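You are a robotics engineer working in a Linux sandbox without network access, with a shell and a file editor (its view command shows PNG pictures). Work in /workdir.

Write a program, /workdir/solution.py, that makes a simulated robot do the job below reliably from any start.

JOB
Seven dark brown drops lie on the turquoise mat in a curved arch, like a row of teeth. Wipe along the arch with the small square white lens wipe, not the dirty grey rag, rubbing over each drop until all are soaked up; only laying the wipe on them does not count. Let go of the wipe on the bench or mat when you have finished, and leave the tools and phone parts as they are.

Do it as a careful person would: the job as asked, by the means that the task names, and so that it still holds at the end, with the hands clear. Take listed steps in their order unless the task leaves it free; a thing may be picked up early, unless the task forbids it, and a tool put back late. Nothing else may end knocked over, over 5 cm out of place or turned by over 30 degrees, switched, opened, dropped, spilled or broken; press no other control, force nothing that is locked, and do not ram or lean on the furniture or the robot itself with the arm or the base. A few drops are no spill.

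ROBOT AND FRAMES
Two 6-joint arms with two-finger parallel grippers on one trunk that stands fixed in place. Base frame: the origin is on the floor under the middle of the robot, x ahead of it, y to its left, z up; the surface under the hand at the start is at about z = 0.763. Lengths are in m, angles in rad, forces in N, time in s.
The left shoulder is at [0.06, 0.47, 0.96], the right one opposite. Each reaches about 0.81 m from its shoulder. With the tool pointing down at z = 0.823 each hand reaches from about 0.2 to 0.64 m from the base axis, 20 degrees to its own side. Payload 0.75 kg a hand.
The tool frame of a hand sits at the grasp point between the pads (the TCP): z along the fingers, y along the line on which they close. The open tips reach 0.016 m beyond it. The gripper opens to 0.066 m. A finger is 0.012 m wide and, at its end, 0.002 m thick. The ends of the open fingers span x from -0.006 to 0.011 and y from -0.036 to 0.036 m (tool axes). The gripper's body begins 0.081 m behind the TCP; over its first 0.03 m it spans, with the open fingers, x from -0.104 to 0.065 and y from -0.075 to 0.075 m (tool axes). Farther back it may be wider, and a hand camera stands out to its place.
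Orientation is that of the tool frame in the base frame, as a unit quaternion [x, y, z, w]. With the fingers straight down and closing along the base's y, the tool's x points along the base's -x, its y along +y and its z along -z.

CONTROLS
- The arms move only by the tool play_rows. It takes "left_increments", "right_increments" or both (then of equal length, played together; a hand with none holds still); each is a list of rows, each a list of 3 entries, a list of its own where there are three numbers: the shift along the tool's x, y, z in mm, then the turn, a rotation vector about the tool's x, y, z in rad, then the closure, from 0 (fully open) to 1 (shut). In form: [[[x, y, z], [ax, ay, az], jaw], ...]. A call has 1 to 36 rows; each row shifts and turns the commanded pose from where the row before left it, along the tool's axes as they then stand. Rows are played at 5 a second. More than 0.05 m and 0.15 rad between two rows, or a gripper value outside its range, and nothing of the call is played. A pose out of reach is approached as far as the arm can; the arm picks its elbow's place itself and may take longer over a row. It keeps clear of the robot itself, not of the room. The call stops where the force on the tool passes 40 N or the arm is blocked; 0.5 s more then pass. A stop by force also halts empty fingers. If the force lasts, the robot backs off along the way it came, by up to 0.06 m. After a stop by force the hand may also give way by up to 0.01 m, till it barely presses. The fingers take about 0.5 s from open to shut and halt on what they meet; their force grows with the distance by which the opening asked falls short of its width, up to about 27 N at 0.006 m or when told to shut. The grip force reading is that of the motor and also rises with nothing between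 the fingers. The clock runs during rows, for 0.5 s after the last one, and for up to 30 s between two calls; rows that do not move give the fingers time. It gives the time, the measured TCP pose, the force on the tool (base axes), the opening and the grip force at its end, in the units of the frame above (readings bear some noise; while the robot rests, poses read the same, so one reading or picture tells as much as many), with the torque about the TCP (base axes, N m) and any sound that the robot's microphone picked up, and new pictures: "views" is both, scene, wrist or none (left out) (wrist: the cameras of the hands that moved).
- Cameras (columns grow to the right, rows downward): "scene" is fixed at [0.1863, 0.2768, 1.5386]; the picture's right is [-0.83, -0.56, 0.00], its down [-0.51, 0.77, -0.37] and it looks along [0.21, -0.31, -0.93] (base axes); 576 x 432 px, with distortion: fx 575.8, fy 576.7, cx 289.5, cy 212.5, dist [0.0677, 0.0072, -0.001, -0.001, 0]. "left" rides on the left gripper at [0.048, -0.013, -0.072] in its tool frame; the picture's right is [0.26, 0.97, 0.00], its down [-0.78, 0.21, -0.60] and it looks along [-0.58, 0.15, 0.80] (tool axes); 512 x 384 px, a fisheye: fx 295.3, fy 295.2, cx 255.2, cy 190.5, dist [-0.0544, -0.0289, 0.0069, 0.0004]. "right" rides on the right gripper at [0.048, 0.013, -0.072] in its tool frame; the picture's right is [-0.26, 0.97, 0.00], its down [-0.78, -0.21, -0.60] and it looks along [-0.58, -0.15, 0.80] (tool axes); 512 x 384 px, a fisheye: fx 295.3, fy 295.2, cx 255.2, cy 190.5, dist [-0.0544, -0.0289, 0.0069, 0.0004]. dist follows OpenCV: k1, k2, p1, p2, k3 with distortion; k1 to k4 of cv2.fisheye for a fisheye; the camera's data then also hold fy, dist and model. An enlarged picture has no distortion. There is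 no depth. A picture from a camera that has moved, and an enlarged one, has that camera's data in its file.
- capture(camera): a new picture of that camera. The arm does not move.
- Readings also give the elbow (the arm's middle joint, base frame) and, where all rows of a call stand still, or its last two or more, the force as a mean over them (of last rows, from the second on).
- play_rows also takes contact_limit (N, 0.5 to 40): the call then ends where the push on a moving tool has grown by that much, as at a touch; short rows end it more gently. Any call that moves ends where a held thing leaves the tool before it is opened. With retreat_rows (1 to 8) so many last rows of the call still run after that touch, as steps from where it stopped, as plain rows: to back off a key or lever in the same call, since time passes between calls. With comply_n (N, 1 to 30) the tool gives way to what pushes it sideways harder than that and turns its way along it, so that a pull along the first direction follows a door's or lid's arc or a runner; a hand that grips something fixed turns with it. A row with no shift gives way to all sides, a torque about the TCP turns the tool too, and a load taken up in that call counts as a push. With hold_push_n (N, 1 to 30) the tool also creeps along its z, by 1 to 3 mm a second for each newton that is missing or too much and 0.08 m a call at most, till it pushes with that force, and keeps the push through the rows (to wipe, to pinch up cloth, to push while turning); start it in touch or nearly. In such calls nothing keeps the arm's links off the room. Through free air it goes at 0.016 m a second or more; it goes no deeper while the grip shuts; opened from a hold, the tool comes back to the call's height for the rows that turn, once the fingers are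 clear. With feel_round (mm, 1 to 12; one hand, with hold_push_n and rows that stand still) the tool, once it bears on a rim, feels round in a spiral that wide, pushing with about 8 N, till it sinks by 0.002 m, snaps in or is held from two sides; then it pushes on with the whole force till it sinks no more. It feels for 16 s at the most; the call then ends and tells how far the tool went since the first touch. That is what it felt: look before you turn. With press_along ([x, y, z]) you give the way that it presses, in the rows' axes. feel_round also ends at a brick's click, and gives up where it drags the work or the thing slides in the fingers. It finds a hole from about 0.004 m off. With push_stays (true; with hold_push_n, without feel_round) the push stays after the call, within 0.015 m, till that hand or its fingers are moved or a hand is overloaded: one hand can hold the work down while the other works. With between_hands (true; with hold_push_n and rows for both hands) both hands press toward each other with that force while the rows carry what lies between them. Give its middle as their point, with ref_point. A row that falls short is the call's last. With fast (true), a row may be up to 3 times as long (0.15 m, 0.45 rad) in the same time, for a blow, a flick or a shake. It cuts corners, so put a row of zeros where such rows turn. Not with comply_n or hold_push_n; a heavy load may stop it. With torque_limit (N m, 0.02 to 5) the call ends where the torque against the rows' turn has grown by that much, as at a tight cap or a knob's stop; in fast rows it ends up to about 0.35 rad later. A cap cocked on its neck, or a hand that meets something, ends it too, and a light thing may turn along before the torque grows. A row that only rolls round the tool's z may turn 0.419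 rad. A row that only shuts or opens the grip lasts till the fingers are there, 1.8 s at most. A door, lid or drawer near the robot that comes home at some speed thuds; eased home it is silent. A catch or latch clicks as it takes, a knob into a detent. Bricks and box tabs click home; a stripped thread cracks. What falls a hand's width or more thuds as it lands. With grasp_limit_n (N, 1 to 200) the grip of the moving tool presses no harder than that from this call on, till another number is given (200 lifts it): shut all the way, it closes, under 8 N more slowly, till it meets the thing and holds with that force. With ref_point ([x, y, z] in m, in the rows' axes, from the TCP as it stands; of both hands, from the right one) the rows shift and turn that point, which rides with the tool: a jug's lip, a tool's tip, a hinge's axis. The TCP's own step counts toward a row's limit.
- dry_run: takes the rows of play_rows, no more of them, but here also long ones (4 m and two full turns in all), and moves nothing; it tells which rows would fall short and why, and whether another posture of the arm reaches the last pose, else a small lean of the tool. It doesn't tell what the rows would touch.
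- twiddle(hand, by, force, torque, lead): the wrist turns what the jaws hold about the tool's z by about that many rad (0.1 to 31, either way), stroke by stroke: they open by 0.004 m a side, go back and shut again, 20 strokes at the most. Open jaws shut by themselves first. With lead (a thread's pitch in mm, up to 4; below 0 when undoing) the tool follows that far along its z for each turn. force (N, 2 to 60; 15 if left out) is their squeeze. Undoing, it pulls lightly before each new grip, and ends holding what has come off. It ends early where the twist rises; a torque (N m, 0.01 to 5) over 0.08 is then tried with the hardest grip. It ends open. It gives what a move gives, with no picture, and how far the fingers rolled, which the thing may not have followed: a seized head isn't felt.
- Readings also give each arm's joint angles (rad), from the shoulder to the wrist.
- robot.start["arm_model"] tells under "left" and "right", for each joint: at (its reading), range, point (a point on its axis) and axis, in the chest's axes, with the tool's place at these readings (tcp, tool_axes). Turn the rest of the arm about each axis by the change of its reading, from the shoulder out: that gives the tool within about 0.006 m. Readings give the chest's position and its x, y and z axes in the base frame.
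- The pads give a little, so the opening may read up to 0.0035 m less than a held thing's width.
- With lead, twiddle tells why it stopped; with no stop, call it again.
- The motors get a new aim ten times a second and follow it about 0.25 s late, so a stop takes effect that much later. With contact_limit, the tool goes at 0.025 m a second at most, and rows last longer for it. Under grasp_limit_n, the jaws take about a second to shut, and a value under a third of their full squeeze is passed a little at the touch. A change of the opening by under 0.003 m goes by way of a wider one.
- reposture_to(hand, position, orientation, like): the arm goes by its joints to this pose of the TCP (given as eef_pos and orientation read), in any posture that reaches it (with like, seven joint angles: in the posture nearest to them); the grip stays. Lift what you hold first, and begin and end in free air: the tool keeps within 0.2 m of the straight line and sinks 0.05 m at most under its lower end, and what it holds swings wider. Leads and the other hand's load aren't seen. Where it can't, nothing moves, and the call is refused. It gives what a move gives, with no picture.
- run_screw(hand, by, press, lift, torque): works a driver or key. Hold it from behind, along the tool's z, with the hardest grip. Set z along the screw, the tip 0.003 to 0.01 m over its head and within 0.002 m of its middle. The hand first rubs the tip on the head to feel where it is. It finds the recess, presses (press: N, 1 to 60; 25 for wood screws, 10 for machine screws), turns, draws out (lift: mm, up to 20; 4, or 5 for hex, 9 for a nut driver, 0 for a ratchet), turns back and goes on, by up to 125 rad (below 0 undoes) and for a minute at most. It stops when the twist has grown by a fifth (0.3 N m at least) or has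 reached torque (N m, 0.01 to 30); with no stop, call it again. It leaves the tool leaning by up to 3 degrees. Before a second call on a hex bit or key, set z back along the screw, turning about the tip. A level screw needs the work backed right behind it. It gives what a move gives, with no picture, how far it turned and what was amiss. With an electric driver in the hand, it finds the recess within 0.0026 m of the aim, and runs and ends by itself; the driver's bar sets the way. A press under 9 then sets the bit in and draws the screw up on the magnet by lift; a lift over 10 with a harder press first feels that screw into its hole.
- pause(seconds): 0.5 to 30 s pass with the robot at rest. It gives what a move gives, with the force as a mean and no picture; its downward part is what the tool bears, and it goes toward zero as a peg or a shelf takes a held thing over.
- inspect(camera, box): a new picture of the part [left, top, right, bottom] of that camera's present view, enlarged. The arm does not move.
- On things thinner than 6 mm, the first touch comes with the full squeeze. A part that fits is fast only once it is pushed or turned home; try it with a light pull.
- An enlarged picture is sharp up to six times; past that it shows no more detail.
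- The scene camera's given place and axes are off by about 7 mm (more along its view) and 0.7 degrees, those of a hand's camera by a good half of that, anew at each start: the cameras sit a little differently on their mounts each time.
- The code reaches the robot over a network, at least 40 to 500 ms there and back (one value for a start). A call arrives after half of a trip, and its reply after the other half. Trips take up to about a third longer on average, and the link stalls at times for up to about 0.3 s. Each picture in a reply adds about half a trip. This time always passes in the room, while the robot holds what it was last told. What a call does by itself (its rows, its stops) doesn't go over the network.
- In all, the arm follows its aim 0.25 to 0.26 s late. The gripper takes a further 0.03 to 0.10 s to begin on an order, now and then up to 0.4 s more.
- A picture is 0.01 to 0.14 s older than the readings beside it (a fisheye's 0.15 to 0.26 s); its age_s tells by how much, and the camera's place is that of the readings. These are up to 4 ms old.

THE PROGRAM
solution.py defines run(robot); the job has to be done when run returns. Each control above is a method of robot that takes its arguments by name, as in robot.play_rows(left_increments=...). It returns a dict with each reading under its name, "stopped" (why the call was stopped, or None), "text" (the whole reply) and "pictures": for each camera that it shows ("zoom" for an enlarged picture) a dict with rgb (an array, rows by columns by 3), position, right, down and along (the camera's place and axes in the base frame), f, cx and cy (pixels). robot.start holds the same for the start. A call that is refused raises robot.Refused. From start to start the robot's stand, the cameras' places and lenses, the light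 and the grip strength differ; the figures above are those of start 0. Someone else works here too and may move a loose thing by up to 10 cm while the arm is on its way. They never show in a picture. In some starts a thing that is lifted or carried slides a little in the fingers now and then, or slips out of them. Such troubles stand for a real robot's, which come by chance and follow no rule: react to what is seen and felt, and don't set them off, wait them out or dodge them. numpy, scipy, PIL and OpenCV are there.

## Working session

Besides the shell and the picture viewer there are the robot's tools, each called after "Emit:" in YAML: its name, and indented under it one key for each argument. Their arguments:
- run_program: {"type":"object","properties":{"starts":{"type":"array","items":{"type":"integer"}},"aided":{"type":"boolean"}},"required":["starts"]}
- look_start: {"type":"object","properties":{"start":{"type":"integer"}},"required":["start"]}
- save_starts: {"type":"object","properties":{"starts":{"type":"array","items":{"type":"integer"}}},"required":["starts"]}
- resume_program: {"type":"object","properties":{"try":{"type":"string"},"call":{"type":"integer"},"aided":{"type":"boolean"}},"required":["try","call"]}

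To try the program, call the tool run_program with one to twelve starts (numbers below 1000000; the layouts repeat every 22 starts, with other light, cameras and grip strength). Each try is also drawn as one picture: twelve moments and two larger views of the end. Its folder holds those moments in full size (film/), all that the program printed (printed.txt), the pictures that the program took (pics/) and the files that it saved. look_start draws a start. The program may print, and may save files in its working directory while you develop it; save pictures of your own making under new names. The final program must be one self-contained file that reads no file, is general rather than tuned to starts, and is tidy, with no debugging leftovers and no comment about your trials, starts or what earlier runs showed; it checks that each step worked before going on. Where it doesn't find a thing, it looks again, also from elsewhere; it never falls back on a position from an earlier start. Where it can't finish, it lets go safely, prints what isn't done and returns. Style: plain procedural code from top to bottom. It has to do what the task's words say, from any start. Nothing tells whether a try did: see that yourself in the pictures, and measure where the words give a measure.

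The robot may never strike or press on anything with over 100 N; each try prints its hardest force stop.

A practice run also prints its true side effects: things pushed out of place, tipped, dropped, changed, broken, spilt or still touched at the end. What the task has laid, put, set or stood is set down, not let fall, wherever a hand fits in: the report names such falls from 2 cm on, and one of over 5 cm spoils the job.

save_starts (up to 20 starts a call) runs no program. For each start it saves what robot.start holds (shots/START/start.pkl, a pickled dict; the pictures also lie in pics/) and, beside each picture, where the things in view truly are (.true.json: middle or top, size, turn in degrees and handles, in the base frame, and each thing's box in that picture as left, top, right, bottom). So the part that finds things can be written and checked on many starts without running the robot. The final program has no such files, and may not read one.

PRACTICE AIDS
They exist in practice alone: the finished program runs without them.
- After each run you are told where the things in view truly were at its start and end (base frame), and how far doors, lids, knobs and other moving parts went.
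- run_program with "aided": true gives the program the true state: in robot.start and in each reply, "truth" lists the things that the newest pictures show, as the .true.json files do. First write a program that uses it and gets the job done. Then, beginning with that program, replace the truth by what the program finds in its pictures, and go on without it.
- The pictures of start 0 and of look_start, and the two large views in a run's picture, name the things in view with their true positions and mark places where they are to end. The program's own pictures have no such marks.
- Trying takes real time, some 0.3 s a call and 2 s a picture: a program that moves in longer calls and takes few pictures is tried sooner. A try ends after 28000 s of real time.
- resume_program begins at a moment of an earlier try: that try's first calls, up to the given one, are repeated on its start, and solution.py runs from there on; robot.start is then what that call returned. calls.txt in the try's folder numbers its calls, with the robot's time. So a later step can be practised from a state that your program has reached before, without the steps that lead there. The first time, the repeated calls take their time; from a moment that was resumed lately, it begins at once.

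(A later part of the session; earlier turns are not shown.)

Emit:
run_program:
  starts: [100,101,102,103,104,105,106,107,108,109]

```text
start 100: the program ran to its end; ended at 932 s after 277 calls; force stops 0; side effects: none; picture: runs/050_start100/film.png
truly, at the start (base frame, m): lens wipe middle [0.39, 0.19, 0.764], its own corners [[0.365, 0.242, 0.767], [0.343, 0.156, 0.763], [0.415, 0.139, 0.764], [0.436, 0.224, 0.766]], 100% lying open; steel spatula middle [0.358, -0.104, 0.765], turned 54.0 degrees; spray pump middle [0.635, 0.377, 0.924], slid to -0.0 (shut 0.0, open 0.006); black tweezers arm middle [0.396, -0.099, 0.767], turned to 3.0 degrees (shut 3.0, open 0.0); black tweezers middle [0.403, -0.095, 0.764], turned 29.0 degrees; glue syringe plunger middle [0.417, -0.108, 0.766], slid to 0.0 (shut 0.0, open 0.019); glue syringe middle [0.449, -0.089, 0.766], turned -150.0 degrees; new screen middle [0.443, 0.33, 0.769], turned -178.0 degrees; data plug middle [0.341, -0.231, 0.768], turned 165.0 degrees; flux syringe middle [0.424, -0.179, 0.766], turned -164.0 degrees; steel spudger middle [0.442, -0.13, 0.766], turned 23.0 degrees; open phone frame middle [0.435, 0.328, 0.765], turned 179.0 degrees; three key middle [0.55, 0.347, 0.774], slid to -0.0 (shut 0.0, open 0.001); six key middle [0.551, 0.354, 0.774], slid to -0.0 (shut 0.0, open 0.001); nine key middle [0.551, 0.361, 0.774], slid to -0.0 (shut 0.0, open 0.001); hash key middle [0.552, 0.367, 0.774], slid to -0.0 (shut 0.0, open 0.001)
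truly, at the end (base frame, m): lens wipe middle [0.395, 0.157, 0.764], its own corners [[0.398, 0.163, 0.764], [0.387, 0.158, 0.765], [0.403, 0.169, 0.763], [0.402, 0.17, 0.764]], 11% lying open; laminator lid middle [0.436, 0.552, 0.861], turned to -0.0 degrees (shut 0.0, open 100.0); laminator power switch middle [0.297, 0.525, 0.809], turned to -12.0 degrees (shut -12.0, open 12.0); tape wad middle [0.341, 0.392, 0.761], turned -90.0 degrees; contact strip middle [0.344, 0.377, 0.76], turned -90.0 degrees; vacuum laminator middle [0.435, 0.552, 0.806], turned -90.0 degrees; contact strip middle [0.338, 0.379, 0.76], turned -90.0 degrees; laminator start button middle [0.301, 0.57, 0.81], slid to -0.0 (shut 0.0, open 0.002); new screen middle [0.443, 0.33, 0.769], turned -178.0 degrees; open phone frame middle [0.435, 0.328, 0.765], turned 179.0 degrees; backlight panel middle [0.426, 0.325, 0.761], turned -177.0 degrees; film tab middle [0.397, 0.286, 0.76], turned -90.0 degrees; spray pump middle [0.635, 0.377, 0.924], slid to -0.0 (shut 0.0, open 0.006); foil scrap middle [0.532, 0.389, 0.76], turned -90.0 degrees; plastic spacer middle [0.537, 0.399, 0.761], turned -90.0 degrees; hash key middle [0.552, 0.367, 0.774], slid to -0.0 (shut 0.0, open 0.001)
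truly, parts that move: spray pump slides from 0 (shut) to 6 (open) mm: -0 at the start, -0 to -0 on the way, -0 at the end; black tweezers arm turns from 3 (shut) to 0 (open) degrees: 3 at the start, 3 to 3 on the way, 3 at the end; glue syringe plunger slides from 0 (shut) to 19 (open) mm: 0 at the start, 0 to 0 on the way, 0 at the end; three key slides from 0 (shut) to 1 (open) mm: -0 at the start, -0 to -0 on the way, -0 at the end; six key slides from 0 (shut) to 1 (open) mm: -0 at the start, -0 to -0 on the way, -0 at the end; nine key slides from 0 (shut) to 1 (open) mm: -0 at the start, -0 to -0 on the way, -0 at the end; hash key slides from 0 (shut) to 1 (open) mm: -0 at the start, -0 to -0 on the way, -0 at the end; okay key slides from 0 (shut) to 1 (open) mm: -0 at the start, -0 to -0 on the way, -0 at the end
Not done: 1 droplet(s), 18 mm2 in all, are left on the mat.

start 101: the program ran to its end; ended at 843 s after 260 calls; force stops 1, the hardest at 42 N; side effects: none; picture: runs/050_start101/film.png
truly, at the start (base frame, m): lens wipe middle [0.34, 0.24, 0.764], its own corners [[0.315, 0.292, 0.767], [0.293, 0.206, 0.763], [0.365, 0.189, 0.764], [0.386, 0.274, 0.766]], 100% lying open; laminator lid middle [0.386, 0.602, 0.861], turned to -0.0 degrees (shut 0.0, open 100.0); steel spatula middle [0.308, -0.054, 0.765], turned 54.0 degrees; black tweezers arm middle [0.346, -0.049, 0.767], turned to 3.0 degrees (shut 3.0, open 0.0); black tweezers middle [0.353, -0.045, 0.764], turned 29.0 degrees; vacuum laminator middle [0.385, 0.602, 0.806], turned -90.0 degrees; tape wad middle [0.291, 0.442, 0.761], turned -90.0 degrees; glue syringe plunger middle [0.367, -0.058, 0.766], slid to 0.0 (shut 0.0, open 0.019); contact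 strip middle [0.294, 0.427, 0.76], turned -90.0 degrees; new screen middle [0.393, 0.38, 0.769], turned -178.0 degrees; contact strip middle [0.288, 0.429, 0.76], turned -90.0 degrees; laminator power switch middle [0.247, 0.575, 0.809], turned to -12.0 degrees (shut -12.0, open 12.0); glue syringe middle [0.399, -0.039, 0.766], turned -150.0 degrees; open phone frame middle [0.385, 0.378, 0.765], turned 179.0 degrees; backlight panel middle [0.377, 0.375, 0.761], turned -177.0 degrees; spray pump middle [0.585, 0.427, 0.924], slid to -0.0 (shut 0.0, open 0.006)
truly, at the end (base frame, m): lens wipe middle [0.34, 0.252, 0.764], its own corners [[0.334, 0.273, 0.766], [0.331, 0.251, 0.763], [0.35, 0.249, 0.763], [0.358, 0.271, 0.765]], 17% lying open; laminator lid middle [0.386, 0.602, 0.861], turned to -0.0 degrees (shut 0.0, open 100.0); new screen middle [0.393, 0.38, 0.769], turned -178.0 degrees; open phone frame middle [0.385, 0.378, 0.765], turned 179.0 degrees; backlight panel middle [0.377, 0.375, 0.761], turned -177.0 degrees; contact strip middle [0.294, 0.427, 0.76], turned -90.0 degrees; tape wad middle [0.291, 0.442, 0.761], turned -90.0 degrees; contact strip middle [0.288, 0.429, 0.76], turned -90.0 degrees; film tab middle [0.347, 0.336, 0.76], turned -90.0 degrees; nine key middle [0.501, 0.411, 0.774], slid to -0.0 (shut 0.0, open 0.001); six key middle [0.501, 0.404, 0.774], slid to -0.0 (shut 0.0, open 0.001); three key middle [0.5, 0.397, 0.774], slid to -0.0 (shut 0.0, open 0.001); hash key middle [0.502, 0.417, 0.774], slid to -0.0 (shut 0.0, open 0.001); vacuum laminator middle [0.385, 0.602, 0.806], turned -90.0 degrees; plastic spacer middle [0.487, 0.449, 0.761], turned -90.0 degrees; side key middle [0.397, 0.287, 0.766], turned -90.0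 degrees
truly, parts that move: laminator lid turns from 0 (shut) to 100 (open) degrees: -0 at the start, -0 to -0 on the way, -0 at the end; black tweezers arm turns from 3 (shut) to 0 (open) degrees: 3 at the start, 3 to 3 on the way, 3 at the end; glue syringe plunger slides from 0 (shut) to 19 (open) mm: 0 at the start, 0 to 0 on the way, 0 at the end; laminator power switch turns from -12 (shut) to 12 (open) degrees: -12 at the start, -12 to -12 on the way, -12 at the end; spray pump slides from 0 (shut) to 6 (open) mm: -0 at the start, -0 to -0 on the way, -0 at the end; laminator start button slides from 0 (shut) to 2 (open) mm: -0 at the start, -0 to -0 on the way, -0 at the end; hash key slides from 0 (shut) to 1 (open) mm: -0 at the start, -0 to -0 on the way, -0 at the end; nine key slides from 0 (shut) to 1 (open) mm: -0 at the start, -0 to -0 on the way, -0 at the end
The arch is wiped; no drop is to be seen, though the mat may be damp.

start 102: the program ran to its end; ended at 943 s after 295 calls; force stops 1, the hardest at 40 N; side effects: none; picture: runs/050_start102/film.png
truly, at the start (base frame, m): lens wipe middle [0.39, 0.24, 0.764], its own corners [[0.365, 0.292, 0.767], [0.343, 0.207, 0.763], [0.415, 0.189, 0.764], [0.436, 0.274, 0.766]], 100% lying open; steel spatula middle [0.358, -0.054, 0.765], turned 54.0 degrees; laminator lid middle [0.436, 0.602, 0.861], turned to -0.0 degrees (shut 0.0, open 100.0); tape wad middle [0.341, 0.442, 0.761], turned -90.0 degrees; contact strip middle [0.343, 0.427, 0.76], turned -90.0 degrees; contact strip middle [0.338, 0.429, 0.76], turned -90.0 degrees; black tweezers arm middle [0.396, -0.049, 0.767], turned to 3.0 degrees (shut 3.0, open 0.0); black tweezers middle [0.403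, -0.045, 0.764], turned 29.0 degrees; laminator power switch middle [0.297, 0.575, 0.809], turned to -12.0 degrees (shut -12.0, open 12.0); new screen middle [0.442, 0.38, 0.769], turned -178.0 degrees; open phone frame middle [0.435, 0.378, 0.765], turned 179.0 degrees; backlight panel middle [0.426, 0.375, 0.761], turned -177.0 degrees; glue syringe plunger middle [0.417, -0.057, 0.766], slid to 0.0 (shut 0.0, open 0.019); vacuum laminator middle [0.435, 0.602, 0.806], turned -90.0 degrees; film tab middle [0.397, 0.336, 0.76], turned -90.0 degrees; glue syringe middle [0.449, -0.039, 0.766], turned -150.0 degrees
truly, at the end (base frame, m): lens wipe middle [0.398, 0.209, 0.764], its own corners [[0.397, 0.221, 0.765], [0.398, 0.226, 0.763], [0.402, 0.21, 0.763], [0.4, 0.208, 0.764]], 8% lying open; contact strip middle [0.343, 0.427, 0.76], turned -90.0 degrees; tape wad middle [0.341, 0.442, 0.761], turned -90.0 degrees; contact strip middle [0.338, 0.429, 0.76], turned -90.0 degrees; laminator lid middle [0.436, 0.602, 0.861], turned to -0.0 degrees (shut 0.0, open 100.0); new screen middle [0.442, 0.38, 0.769], turned -178.0 degrees; open phone frame middle [0.435, 0.378, 0.765], turned 179.0 degrees; backlight panel middle [0.426, 0.375, 0.761], turned -177.0 degrees; film tab middle [0.397, 0.336, 0.76], turned -90.0 degrees; vacuum laminator middle [0.435, 0.602, 0.806], turned -90.0 degrees; side key middle [0.447, 0.287, 0.766], turned -90.0 degrees; foil scrap middle [0.532, 0.439, 0.76], turned -90.0 degrees; plastic spacer middle [0.537, 0.449, 0.761], turned -90.0 degrees; charging port flex middle [0.484, 0.266, 0.766], turned -118.0 degrees; keypad phone middle [0.561, 0.374, 0.767], turned -94.0 degrees; toothbrush head middle [0.473, 0.244, 0.769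], turned -43.0 degrees
truly, parts that move: laminator lid turns from 0 (shut) to 100 (open) degrees: -0 at the start, -0 to -0 on the way, -0 at the end; black tweezers arm turns from 3 (shut) to 0 (open) degrees: 3 at the start, 3 to 3 on the way, 3 at the end; laminator power switch turns from -12 (shut) to 12 (open) degrees: -12 at the start, -12 to -12 on the way, -12 at the end; glue syringe plunger slides from 0 (shut) to 19 (open) mm: 0 at the start, 0 to 0 on the way, 0 at the end; three key slides from 0 (shut) to 1 (open) mm: -0 at the start, -0 to -0 on the way, -0 at the end; spray pump slides from 0 (shut) to 6 (open) mm: -0 at the start, -0 to -0 on the way, -0 at the end; two key slides from 0 (shut) to 1 (open) mm: -0 at the start, -0 to -0 on the way, -0 at the end; okay key slides from 0 (shut) to 1 (open) mm: -0 at the start, -0 to -0 on the way, -0 at the end
The arch is wiped; no drop is to be seen, though the mat may be damp.

start 103: the program ran to its end; ended at 938 s after 287 calls; force stops 1, the hardest at 46 N; side effects: none; picture: runs/050_start103/film.png
truly, at the start (base frame, m): lens wipe middle [0.34, 0.24, 0.764], its own corners [[0.315, 0.292, 0.767], [0.293, 0.207, 0.763], [0.365, 0.189, 0.764], [0.386, 0.274, 0.766]], 100% lying open; laminator lid middle [0.386, 0.602, 0.861], turned to -0.0 degrees (shut 0.0, open 100.0); vacuum laminator middle [0.385, 0.602, 0.806], turned -90.0 degrees; tape wad middle [0.291, 0.442, 0.761], turned -90.0 degrees; contact strip middle [0.293, 0.427, 0.76], turned -90.0 degrees; contact strip middle [0.288, 0.429, 0.76], turned -90.0 degrees; new screen middle [0.392, 0.38, 0.769], turned -178.0 degrees; laminator power switch middle [0.247, 0.575, 0.809], turned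 to -12.0 degrees (shut -12.0, open 12.0); open phone frame middle [0.385, 0.378, 0.765], turned 179.0 degrees; backlight panel middle [0.376, 0.375, 0.761], turned -177.0 degrees; steel spatula middle [0.308, -0.054, 0.765], turned 54.0 degrees; film tab middle [0.347, 0.336, 0.76], turned -90.0 degrees; laminator start button middle [0.25, 0.62, 0.81], slid to -0.0 (shut 0.0, open 0.002); black tweezers arm middle [0.346, -0.049, 0.767], turned to 3.0 degrees (shut 3.0, open 0.0); spray pump middle [0.585, 0.427, 0.924], slid to -0.0 (shut 0.0, open 0.006); foil scrap middle [0.482, 0.439, 0.76], turned -90.0 degrees
truly, at the end (base frame, m): lens wipe middle [0.343, 0.252, 0.764], its own corners [[0.335, 0.269, 0.763], [0.337, 0.256, 0.763], [0.349, 0.258, 0.763], [0.343, 0.271, 0.768]], 12% lying open; laminator lid middle [0.386, 0.602, 0.861], turned to -0.0 degrees (shut 0.0, open 100.0); new screen middle [0.392, 0.38, 0.769], turned -178.0 degrees; open phone frame middle [0.385, 0.378, 0.765], turned 179.0 degrees; backlight panel middle [0.376, 0.375, 0.761], turned -177.0 degrees; contact strip middle [0.293, 0.427, 0.76], turned -90.0 degrees; tape wad middle [0.291, 0.442, 0.761], turned -90.0 degrees; contact strip middle [0.288, 0.429, 0.76], turned -90.0 degrees; film tab middle [0.347, 0.336, 0.76], turned -90.0 degrees; vacuum laminator middle [0.385, 0.602, 0.806], turned -90.0 degrees; nine key middle [0.501, 0.411, 0.774], slid to -0.0 (shut 0.0, open 0.001); six key middle [0.5, 0.404, 0.774], slid to -0.0 (shut 0.0, open 0.001); hash key middle [0.502, 0.417, 0.774], slid to -0.0 (shut 0.0, open 0.001); three key middle [0.5, 0.397, 0.774], slid to -0.0 (shut 0.0, open 0.001); foil scrap middle [0.482, 0.439, 0.76], turned -90.0 degrees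; plastic spacer middle [0.487, 0.449, 0.761], turned -90.0 degrees
truly, parts that move: laminator lid turns from 0 (shut) to 100 (open) degrees: -0 at the start, -0 to -0 on the way, -0 at the end; laminator power switch turns from -12 (shut) to 12 (open) degrees: -12 at the start, -12 to -12 on the way, -12 at the end; laminator start button slides from 0 (shut) to 2 (open) mm: -0 at the start, -0 to -0 on the way, -0 at the end; black tweezers arm turns from 3 (shut) to 0 (open) degrees: 3 at the start, 3 to 3 on the way, 3 at the end; spray pump slides from 0 (shut) to 6 (open) mm: -0 at the start, -0 to -0 on the way, -0 at the end; hash key slides from 0 (shut) to 1 (open) mm: -0 at the start, -0 to -0 on the way, -0 at the end; nine key slides from 0 (shut) to 1 (open) mm: -0 at the start, -0 to -0 on the way, -0 at the end; six key slides from 0 (shut) to 1 (open) mm: -0 at the start, -0 to -0 on the way, -0 at the end
Not done: 3 droplet(s), 80 mm2 in all, are left on the mat.

start 104: the program ran to its end; ended at 488 s after 156 calls; force stops 0; side effects: none; picture: runs/050_start104/film.png
truly, at the start (base frame, m): lens wipe middle [0.39, 0.24, 0.764], its own corners [[0.365, 0.292, 0.767], [0.343, 0.206, 0.763], [0.415, 0.189, 0.764], [0.436, 0.274, 0.766]], 100% lying open; steel spatula middle [0.358, -0.054, 0.765], turned 54.0 degrees; black tweezers arm middle [0.396, -0.049, 0.767], turned to 3.0 degrees (shut 3.0, open 0.0); black tweezers middle [0.403, -0.045, 0.764], turned 29.0 degrees; glue syringe plunger middle [0.417, -0.058, 0.766], slid to 0.0 (shut 0.0, open 0.019); glue syringe middle [0.449, -0.039, 0.766], turned -150.0 degrees; tape wad middle [0.341, 0.442, 0.761], turned -90.0 degrees; glue crumb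 middle [0.347, -0.119, 0.764], turned -90.0 degrees; steel spudger middle [0.442, -0.08, 0.766], turned 23.0 degrees; laminator lid middle [0.436, 0.602, 0.861], turned to -0.0 degrees (shut 0.0, open 100.0); new screen middle [0.443, 0.38, 0.769], turned -178.0 degrees; laminator power switch middle [0.297, 0.575, 0.809], turned to -12.0 degrees (shut -12.0, open 12.0); backlight panel middle [0.427, 0.375, 0.761], turned -177.0 degrees; open phone frame middle [0.435, 0.378, 0.765], turned 179.0 degrees; film tab middle [0.397, 0.336, 0.76], turned -90.0 degrees; flux syringe plunger middle [0.387, -0.14, 0.766], slid to 0.0 (shut 0.0, open 0.019)
truly, at the end (base frame, m): lens wipe middle [0.388, 0.214, 0.764], its own corners [[0.382, 0.23, 0.765], [0.386, 0.229, 0.763], [0.393, 0.215, 0.763], [0.389, 0.225, 0.763]], 12% lying open; contact strip middle [0.344, 0.427, 0.76], turned -90.0 degrees; contact strip middle [0.338, 0.429, 0.76], turned -90.0 degrees; tape wad middle [0.341, 0.442, 0.761], turned -90.0 degrees; new screen middle [0.443, 0.38, 0.769], turned -178.0 degrees; laminator lid middle [0.436, 0.602, 0.861], turned to -0.0 degrees (shut 0.0, open 100.0); open phone frame middle [0.435, 0.378, 0.765], turned 179.0 degrees; backlight panel middle [0.427, 0.375, 0.761], turned -177.0 degrees; film tab middle [0.397, 0.336, 0.76], turned -90.0 degrees; laminator power switch middle [0.297, 0.575, 0.809], turned to -12.0 degrees (shut -12.0, open 12.0); side key middle [0.447, 0.287, 0.766], turned -90.0 degrees; vacuum laminator middle [0.435, 0.602, 0.806], turned -90.0 degrees; six key middle [0.551, 0.404, 0.774], slid to -0.0 (shut 0.0, open 0.001); three key middle [0.55, 0.397, 0.774], slid to -0.0 (shut 0.0, open 0.001); nine key middle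 [0.551, 0.411, 0.774], slid to -0.0 (shut 0.0, open 0.001); foil scrap middle [0.532, 0.439, 0.76], turned -90.0 degrees
truly, parts that move: black tweezers arm turns from 3 (shut) to 0 (open) degrees: 3 at the start, 3 to 3 on the way, 3 at the end; glue syringe plunger slides from 0 (shut) to 19 (open) mm: 0 at the start, 0 to 0 on the way, 0 at the end; laminator lid turns from 0 (shut) to 100 (open) degrees: -0 at the start, -0 to -0 on the way, -0 at the end; laminator power switch turns from -12 (shut) to 12 (open) degrees: -12 at the start, -12 to -12 on the way, -12 at the end; flux syringe plunger slides from 0 (shut) to 19 (open) mm: 0 at the start, 0 to 0 on the way, 0 at the end; laminator start button slides from 0 (shut) to 2 (open) mm: -0 at the start, -0 to -0 on the way, -0 at the end; spray pump slides from 0 (shut) to 6 (open) mm: -0 at the start, -0 to -0 on the way, -0 at the end; three key slides from 0 (shut) to 1 (open) mm: -0 at the start, -0 to -0 on the way, -0 at the end
The arch is wiped; no drop is to be seen, though the mat may be damp.

start 105: the program ran to its end; ended at 988 s after 280 calls; force stops 0; side effects: none; picture: runs/050_start105/film.png
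truly, at the start (base frame, m): lens wipe middle [0.39, 0.24, 0.764], its own corners [[0.365, 0.292, 0.767], [0.343, 0.206, 0.763], [0.415, 0.189, 0.764], [0.436, 0.274, 0.766]], 100% lying open; steel spatula middle [0.358, -0.054, 0.765], turned 54.0 degrees; black tweezers arm middle [0.396, -0.049, 0.767], turned to 3.0 degrees (shut 3.0, open 0.0); black tweezers middle [0.403, -0.045, 0.764], turned 29.0 degrees; glue syringe plunger middle [0.417, -0.058, 0.766], slid to 0.0 (shut 0.0, open 0.019); new screen middle [0.443, 0.38, 0.769], turned -178.0 degrees; film tab middle [0.397, 0.336, 0.76], turned -90.0 degrees; glue syringe middle [0.449, -0.039, 0.766], turned -150.0 degrees; backlight panel middle [0.427, 0.375, 0.761], turned -177.0 degrees; open phone frame middle [0.435, 0.378, 0.765], turned 179.0 degrees; contact strip middle [0.344, 0.427, 0.76], turned -90.0 degrees; tape wad middle [0.341, 0.442, 0.761], turned -90.0 degrees; steel spudger middle [0.442, -0.08, 0.766], turned 23.0 degrees; flux syringe middle [0.424, -0.129, 0.766], turned -164.0 degrees; data plug middle [0.341, -0.181, 0.768], turned 165.0 degrees; charging port flex middle [0.484, 0.266, 0.766], turned -118.0 degrees
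truly, at the end (base frame, m): lens wipe middle [0.389, 0.234, 0.764], its own corners [[0.387, 0.248, 0.763], [0.38, 0.243, 0.763], [0.398, 0.234, 0.763], [0.392, 0.23, 0.767]], 7% lying open; contact strip middle [0.344, 0.427, 0.76], turned -90.0 degrees; contact strip middle [0.338, 0.429, 0.76], turned -90.0 degrees; tape wad middle [0.341, 0.442, 0.761], turned -90.0 degrees; new screen middle [0.443, 0.38, 0.769], turned -178.0 degrees; laminator lid middle [0.436, 0.602, 0.861], turned to -0.0 degrees (shut 0.0, open 100.0); open phone frame middle [0.435, 0.378, 0.765], turned 179.0 degrees; backlight panel middle [0.427, 0.375, 0.761], turned -177.0 degrees; film tab middle [0.397, 0.336, 0.76], turned -90.0 degrees; laminator power switch middle [0.297, 0.575, 0.809], turned to -12.0 degrees (shut -12.0, open 12.0); side key middle [0.447, 0.287, 0.766], turned -90.0 degrees; vacuum laminator middle [0.435, 0.602, 0.806], turned -90.0 degrees; spray pump middle [0.635, 0.427, 0.924], slid to -0.0 (shut 0.0, open 0.006); laminator start button middle [0.301, 0.62, 0.81], slid to -0.0 (shut 0.0, open 0.002); three key middle [0.55, 0.397, 0.774], slid to -0.0 (shut 0.0, open 0.001); six key middle [0.551, 0.404, 0.774], slid to -0.0 (shut 0.0, open 0.001)
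truly, parts that move: black tweezers arm turns from 3 (shut) to 0 (open) degrees: 3 at the start, 3 to 3 on the way, 3 at the end; glue syringe plunger slides from 0 (shut) to 19 (open) mm: 0 at the start, 0 to 0 on the way, 0 at the end; three key slides from 0 (shut) to 1 (open) mm: -0 at the start, -0 to -0 on the way, -0 at the end; six key slides from 0 (shut) to 1 (open) mm: -0 at the start, -0 to -0 on the way, -0 at the end; laminator lid turns from 0 (shut) to 100 (open) degrees: -0 at the start, -0 to -0 on the way, -0 at the end; spray pump slides from 0 (shut) to 6 (open) mm: -0 at the start, -0 to -0 on the way, -0 at the end; nine key slides from 0 (shut) to 1 (open) mm: -0 at the start, -0 to -0 on the way, -0 at the end; hash key slides from 0 (shut) to 1 (open) mm: -0 at the start, -0 to -0 on the way, -0 at the end
Not done: 6 droplet(s), 191 mm2 in all, are left on the mat.

start 106: the program ran to its end; ended at 993 s after 303 calls; force stops 0; side effects: none; picture: runs/050_start106/film.png
truly, at the start (base frame, m): lens wipe middle [0.39, 0.24, 0.764], its own corners [[0.365, 0.292, 0.767], [0.343, 0.206, 0.763], [0.415, 0.189, 0.764], [0.436, 0.274, 0.766]], 100% lying open; steel spatula middle [0.358, -0.054, 0.765], turned 54.0 degrees; black tweezers arm middle [0.396, -0.049, 0.767], turned to 3.0 degrees (shut 3.0, open 0.0); black tweezers middle [0.403, -0.045, 0.764], turned 29.0 degrees; glue crumb middle [0.347, -0.119, 0.764], turned -90.0 degrees; glue syringe plunger middle [0.417, -0.058, 0.766], slid to 0.0 (shut 0.0, open 0.019); glue syringe middle [0.449, -0.039, 0.766], turned -150.0 degrees; laminator lid middle [0.436, 0.602, 0.861], turned to -0.0 degrees (shut 0.0, open 100.0); flux syringe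 plunger middle [0.387, -0.14, 0.766], slid to 0.0 (shut 0.0, open 0.019); new screen middle [0.443, 0.38, 0.769], turned -178.0 degrees; steel spudger middle [0.442, -0.08, 0.766], turned 23.0 degrees; open phone frame middle [0.435, 0.378, 0.765], turned 179.0 degrees; backlight panel middle [0.427, 0.375, 0.761], turned -177.0 degrees; spray pump middle [0.635, 0.427, 0.924], slid to -0.0 (shut 0.0, open 0.006); contact strip middle [0.344, 0.427, 0.76], turned -90.0 degrees; tape wad middle [0.341, 0.442, 0.761], turned -90.0 degrees
truly, at the end (base frame, m): lens wipe middle [0.393, 0.229, 0.764], its own corners [[0.39, 0.246, 0.764], [0.395, 0.254, 0.766], [0.406, 0.23, 0.763], [0.403, 0.23, 0.764]], 16% lying open; laminator lid middle [0.436, 0.602, 0.861], turned to -0.0 degrees (shut 0.0, open 100.0); contact strip middle [0.344, 0.427, 0.76], turned -90.0 degrees; tape wad middle [0.341, 0.442, 0.761], turned -90.0 degrees; contact strip middle [0.338, 0.429, 0.76], turned -90.0 degrees; laminator power switch middle [0.297, 0.575, 0.809], turned to -12.0 degrees (shut -12.0, open 12.0); new screen middle [0.443, 0.38, 0.769], turned -178.0 degrees; open phone frame middle [0.435, 0.378, 0.765], turned 179.0 degrees; backlight panel middle [0.427, 0.375, 0.761], turned -177.0 degrees; film tab middle [0.397, 0.336, 0.76], turned -90.0 degrees; vacuum laminator middle [0.435, 0.602, 0.806], turned -90.0 degrees; laminator start button middle [0.301, 0.62, 0.81], slid to -0.0 (shut 0.0, open 0.002); side key middle [0.447, 0.287, 0.766], turned -90.0 degrees; foil scrap middle [0.532, 0.439, 0.76], turned -90.0 degrees; nine key middle [0.551, 0.411, 0.774], slid to -0.0 (shut 0.0, open 0.001); six key middle [0.551, 0.404, 0.774], slid to -0.0 (shut 0.0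, open 0.001)
truly, parts that move: black tweezers arm turns from 3 (shut) to 0 (open) degrees: 3 at the start, 3 to 3 on the way, 3 at the end; glue syringe plunger slides from 0 (shut) to 19 (open) mm: 0 at the start, 0 to 0 on the way, 0 at the end; laminator lid turns from 0 (shut) to 100 (open) degrees: -0 at the start, -0 to -0 on the way, -0 at the end; flux syringe plunger slides from 0 (shut) to 19 (open) mm: 0 at the start, 0 to 0 on the way, 0 at the end; spray pump slides from 0 (shut) to 6 (open) mm: -0 at the start, -0 to -0 on the way, -0 at the end; laminator power switch turns from -12 (shut) to 12 (open) degrees: -12 at the start, -12 to -12 on the way, -12 at the end; nine key slides from 0 (shut) to 1 (open) mm: -0 at the start, -0 to -0 on the way, -0 at the end; six key slides from 0 (shut) to 1 (open) mm: -0 at the start, -0 to -0 on the way, -0 at the end
Not done: 3 droplet(s), 85 mm2 in all, are left on the mat.

start 107: the program ran to its end; ended at 502 s after 162 calls; force stops 0; side effects: none; picture: runs/050_start107/film.png
truly, at the start (base frame, m): lens wipe middle [0.39, 0.24, 0.764], its own corners [[0.365, 0.292, 0.767], [0.343, 0.207, 0.763], [0.415, 0.189, 0.764], [0.436, 0.274, 0.766]], 100% lying open; steel spatula middle [0.358, -0.054, 0.765], turned 54.0 degrees; black tweezers arm middle [0.396, -0.049, 0.767], turned to 3.0 degrees (shut 3.0, open 0.0); black tweezers middle [0.403, -0.045, 0.764], turned 29.0 degrees; glue syringe plunger middle [0.417, -0.057, 0.766], slid to 0.0 (shut 0.0, open 0.019); glue syringe middle [0.449, -0.039, 0.766], turned -150.0 degrees; glue crumb middle [0.347, -0.119, 0.764], turned -90.0 degrees; steel spudger middle [0.442, -0.08, 0.766], turned 23.0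 degrees; tape scrap middle [0.49, -0.014, 0.763], turned -90.0 degrees; flux syringe plunger middle [0.387, -0.14, 0.766], slid to 0.0 (shut 0.0, open 0.019); new screen middle [0.442, 0.38, 0.769], turned -178.0 degrees; flux syringe middle [0.424, -0.129, 0.766], turned -164.0 degrees; open phone frame middle [0.435, 0.378, 0.765], turned 179.0 degrees; backlight panel middle [0.426, 0.375, 0.761], turned -177.0 degrees; laminator lid middle [0.436, 0.602, 0.861], turned to -0.0 degrees (shut 0.0, open 100.0); crumpled tape middle [0.519, 0.019, 0.773], turned -91.0 degrees
truly, at the end (base frame, m): lens wipe middle [0.393, 0.21, 0.764], its own corners [[0.39, 0.22, 0.764], [0.388, 0.227, 0.763], [0.399, 0.22, 0.763], [0.393, 0.213, 0.764]], 13% lying open; laminator lid middle [0.436, 0.602, 0.861], turned to -0.0 degrees (shut 0.0, open 100.0); contact strip middle [0.343, 0.427, 0.76], turned -90.0 degrees; tape wad middle [0.341, 0.442, 0.761], turned -90.0 degrees; contact strip middle [0.338, 0.429, 0.76], turned -90.0 degrees; new screen middle [0.442, 0.38, 0.769], turned -178.0 degrees; open phone frame middle [0.435, 0.378, 0.765], turned 179.0 degrees; backlight panel middle [0.426, 0.375, 0.761], turned -177.0 degrees; laminator power switch middle [0.297, 0.575, 0.809], turned to -12.0 degrees (shut -12.0, open 12.0); film tab middle [0.397, 0.336, 0.76], turned -90.0 degrees; vacuum laminator middle [0.435, 0.602, 0.806], turned -90.0 degrees; spray pump middle [0.635, 0.427, 0.924], slid to -0.0 (shut 0.0, open 0.006); two key middle [0.563, 0.397, 0.774], slid to -0.0 (shut 0.0, open 0.001); okay key middle [0.562, 0.386, 0.774], slid to -0.0 (shut 0.0, open 0.001); charging port flex middle [0.484, 0.266, 0.766], turned -118.0 degrees; keypad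 phone middle [0.561, 0.374, 0.767], turned -94.0 degrees
truly, parts that move: black tweezers arm turns from 3 (shut) to 0 (open) degrees: 3 at the start, 3 to 3 on the way, 3 at the end; glue syringe plunger slides from 0 (shut) to 19 (open) mm: 0 at the start, 0 to 0 on the way, 0 at the end; flux syringe plunger slides from 0 (shut) to 19 (open) mm: 0 at the start, 0 to 0 on the way, 0 at the end; laminator lid turns from 0 (shut) to 100 (open) degrees: -0 at the start, -0 to -0 on the way, -0 at the end; spray pump slides from 0 (shut) to 6 (open) mm: -0 at the start, -0 to -0 on the way, -0 at the end; laminator power switch turns from -12 (shut) to 12 (open) degrees: -12 at the start, -12 to -12 on the way, -12 at the end; five key slides from 0 (shut) to 1 (open) mm: -0 at the start, -0 to -0 on the way, -0 at the end; eight key slides from 0 (shut) to 1 (open) mm: -0 at the start, -0 to -0 on the way, -0 at the end
The arch is wiped; no drop is to be seen, though the mat may be damp.

start 108: the program ran to its end; ended at 332 s after 109 calls; force stops 0; side effects: none; picture: runs/050_start108/film.png
truly, at the start (base frame, m): lens wipe middle [0.39, 0.24, 0.764], its own corners [[0.365, 0.292, 0.767], [0.343, 0.206, 0.763], [0.415, 0.189, 0.764], [0.436, 0.274, 0.766]], 100% lying open; new screen middle [0.443, 0.38, 0.769], turned -178.0 degrees; film tab middle [0.397, 0.336, 0.76], turned -90.0 degrees; open phone frame middle [0.435, 0.378, 0.765], turned 179.0 degrees; backlight panel middle [0.427, 0.375, 0.761], turned -177.0 degrees; spray pump middle [0.635, 0.427, 0.924], slid to -0.0 (shut 0.0, open 0.006); steel spatula middle [0.358, -0.054, 0.765], turned 54.0 degrees; tape wad middle [0.341, 0.442, 0.761], turned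 -90.0 degrees; black tweezers arm middle [0.396, -0.049, 0.767], turned to 3.0 degrees (shut 3.0, open 0.0); black tweezers middle [0.403, -0.045, 0.764], turned 29.0 degrees; glue crumb middle [0.347, -0.119, 0.764], turned -90.0 degrees; laminator lid middle [0.436, 0.602, 0.861], turned to -0.0 degrees (shut 0.0, open 100.0); charging port flex middle [0.484, 0.266, 0.766], turned -118.0 degrees; glue syringe plunger middle [0.417, -0.058, 0.766], slid to 0.0 (shut 0.0, open 0.019); glue syringe middle [0.449, -0.039, 0.766], turned -150.0 degrees; toothbrush head middle [0.473, 0.244, 0.769], turned -43.0 degrees
truly, at the end (base frame, m): lens wipe middle [0.391, 0.204, 0.764], its own corners [[0.396, 0.22, 0.766], [0.379, 0.219, 0.764], [0.404, 0.206, 0.764], [0.401, 0.22, 0.763]], 14% lying open; contact strip middle [0.344, 0.427, 0.76], turned -90.0 degrees; contact strip middle [0.338, 0.429, 0.76], turned -90.0 degrees; tape wad middle [0.341, 0.442, 0.761], turned -90.0 degrees; new screen middle [0.443, 0.38, 0.769], turned -178.0 degrees; laminator lid middle [0.436, 0.602, 0.861], turned to -0.0 degrees (shut 0.0, open 100.0); open phone frame middle [0.435, 0.378, 0.765], turned 179.0 degrees; backlight panel middle [0.427, 0.375, 0.761], turned -177.0 degrees; film tab middle [0.397, 0.336, 0.76], turned -90.0 degrees; side key middle [0.447, 0.287, 0.766], turned -90.0 degrees; vacuum laminator middle [0.435, 0.602, 0.806], turned -90.0 degrees; spray pump middle [0.635, 0.427, 0.924], slid to -0.0 (shut 0.0, open 0.006); three key middle [0.55, 0.397, 0.774], slid to -0.0 (shut 0.0, open 0.001); six key middle [0.551, 0.404, 0.774], slid to -0.0 (shut 0.0, open 0.001); foil scrap middle [0.532, 0.439, 0.76], turned -90.0 degrees; nine key middle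 [0.551, 0.411, 0.774], slid to -0.0 (shut 0.0, open 0.001)
truly, parts that move: spray pump slides from 0 (shut) to 6 (open) mm: -0 at the start, -0 to -0 on the way, -0 at the end; black tweezers arm turns from 3 (shut) to 0 (open) degrees: 3 at the start, 3 to 3 on the way, 3 at the end; laminator lid turns from 0 (shut) to 100 (open) degrees: -0 at the start, -0 to -0 on the way, -0 at the end; glue syringe plunger slides from 0 (shut) to 19 (open) mm: 0 at the start, 0 to 0 on the way, 0 at the end; three key slides from 0 (shut) to 1 (open) mm: -0 at the start, -0 to -0 on the way, -0 at the end; six key slides from 0 (shut) to 1 (open) mm: -0 at the start, -0 to -0 on the way, -0 at the end; okay key slides from 0 (shut) to 1 (open) mm: -0 at the start, -0 to -0 on the way, -0 at the end; laminator power switch turns from -12 (shut) to 12 (open) degrees: -12 at the start, -12 to -12 on the way, -12 at the end
Not done: 1 droplet(s), 7 mm2 in all, are left on the mat.

start 109: the program ran to its end; ended at 561 s after 178 calls; force stops 0; side effects: none; picture: runs/050_start109/film.png
truly, at the start (base frame, m): lens wipe middle [0.39, 0.24, 0.764], its own corners [[0.365, 0.292, 0.767], [0.343, 0.206, 0.763], [0.415, 0.189, 0.764], [0.436, 0.274, 0.766]], 100% lying open; new screen middle [0.443, 0.38, 0.769], turned -178.0 degrees; open phone frame middle [0.435, 0.378, 0.765], turned 179.0 degrees; backlight panel middle [0.427, 0.375, 0.761], turned -177.0 degrees; film tab middle [0.397, 0.336, 0.76], turned -90.0 degrees; contact strip middle [0.344, 0.427, 0.76], turned -90.0 degrees; contact strip middle [0.338, 0.429, 0.76], turned -90.0 degrees; spray pump middle [0.635, 0.427, 0.924], slid to -0.0 (shut 0.0, open 0.006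); tape wad middle [0.341, 0.442, 0.761], turned -90.0 degrees; three key middle [0.55, 0.397, 0.774], slid to -0.0 (shut 0.0, open 0.001); foil scrap middle [0.532, 0.439, 0.76], turned -90.0 degrees; okay key middle [0.562, 0.386, 0.774], slid to -0.0 (shut 0.0, open 0.001); plastic spacer middle [0.537, 0.449, 0.761], turned -90.0 degrees; frame clip middle [0.491, 0.277, 0.765], turned -90.0 degrees; laminator lid middle [0.436, 0.602, 0.861], turned to -0.0 degrees (shut 0.0, open 100.0); charging port flex middle [0.484, 0.266, 0.766], turned -118.0 degrees
truly, at the end (base frame, m): lens wipe middle [0.389, 0.212, 0.764], its own corners [[0.387, 0.238, 0.763], [0.382, 0.221, 0.764], [0.398, 0.191, 0.763], [0.393, 0.226, 0.763]], 13% lying open; contact strip middle [0.344, 0.427, 0.76], turned -90.0 degrees; tape wad middle [0.341, 0.442, 0.761], turned -90.0 degrees; contact strip middle [0.338, 0.429, 0.76], turned -90.0 degrees; laminator lid middle [0.436, 0.602, 0.861], turned to -0.0 degrees (shut 0.0, open 100.0); new screen middle [0.443, 0.38, 0.769], turned -178.0 degrees; open phone frame middle [0.435, 0.378, 0.765], turned 179.0 degrees; backlight panel middle [0.427, 0.375, 0.761], turned -177.0 degrees; film tab middle [0.397, 0.336, 0.76], turned -90.0 degrees; vacuum laminator middle [0.435, 0.602, 0.806], turned -90.0 degrees; side key middle [0.447, 0.287, 0.766], turned -90.0 degrees; spray pump middle [0.635, 0.427, 0.924], slid to -0.0 (shut 0.0, open 0.006); nine key middle [0.551, 0.411, 0.774], slid to -0.0 (shut 0.0, open 0.001); six key middle [0.551, 0.404, 0.774], slid to -0.0 (shut 0.0, open 0.001); three key middle [0.55, 0.397, 0.774], slid to -0.0 (shut 0.0, open 0.001); hash key middle [0.552, 0.417, 0.774], slid to -0.0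 (shut 0.0, open 0.001)
truly, parts that move: spray pump slides from 0 (shut) to 6 (open) mm: -0 at the start, -0 to -0 on the way, -0 at the end; three key slides from 0 (shut) to 1 (open) mm: -0 at the start, -0 to -0 on the way, -0 at the end; okay key slides from 0 (shut) to 1 (open) mm: -0 at the start, -0 to -0 on the way, -0 at the end; laminator lid turns from 0 (shut) to 100 (open) degrees: -0 at the start, -0 to -0 on the way, -0 at the end; nine key slides from 0 (shut) to 1 (open) mm: -0 at the start, -0 to -0 on the way, -0 at the end; six key slides from 0 (shut) to 1 (open) mm: -0 at the start, -0 to -0 on the way, -0 at the end; hash key slides from 0 (shut) to 1 (open) mm: -0 at the start, -0 to -0 on the way, -0 at the end; black tweezers arm turns from 3 (shut) to 0 (open) degrees: 3 at the start, 3 to 3 on the way, 3 at the end
The arch is wiped; no drop is to be seen, though the mat may be damp.
```

```bash
cd /workdir; ls runs | tail -15; cmp solution.py dev/final.py && echo same; wc -l solution.py; ls runs/050_start101 runs/050_start101/film; ls runs/050_start101/pics | tail
```

```text
049_start73
049_start74
049_start75
049_start76
049_start77
050_start100
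050_start101
050_start102
050_start103
050_start104
050_start105
050_start106
050_start107
050_start108
050_start109
same
593 solution.py
runs/050_start101:
calls.txt
film
film.png
pics
printed.txt
solution.py

runs/050_start101/film:
00_0s.png
01_32s.png
02_58s.png
03_102s.png
04_132s.png
05_197s.png
06_249s.png
07_352s.png
08_438s.png
09_606s.png
10_721s.png
11_843s.png
260_zoom.json
260_zoom.png
273_zoom.json
273_zoom.png
286_zoom.json
286_zoom.png
300_zoom.json
300_zoom.png
308_left.json
308_left.png
```

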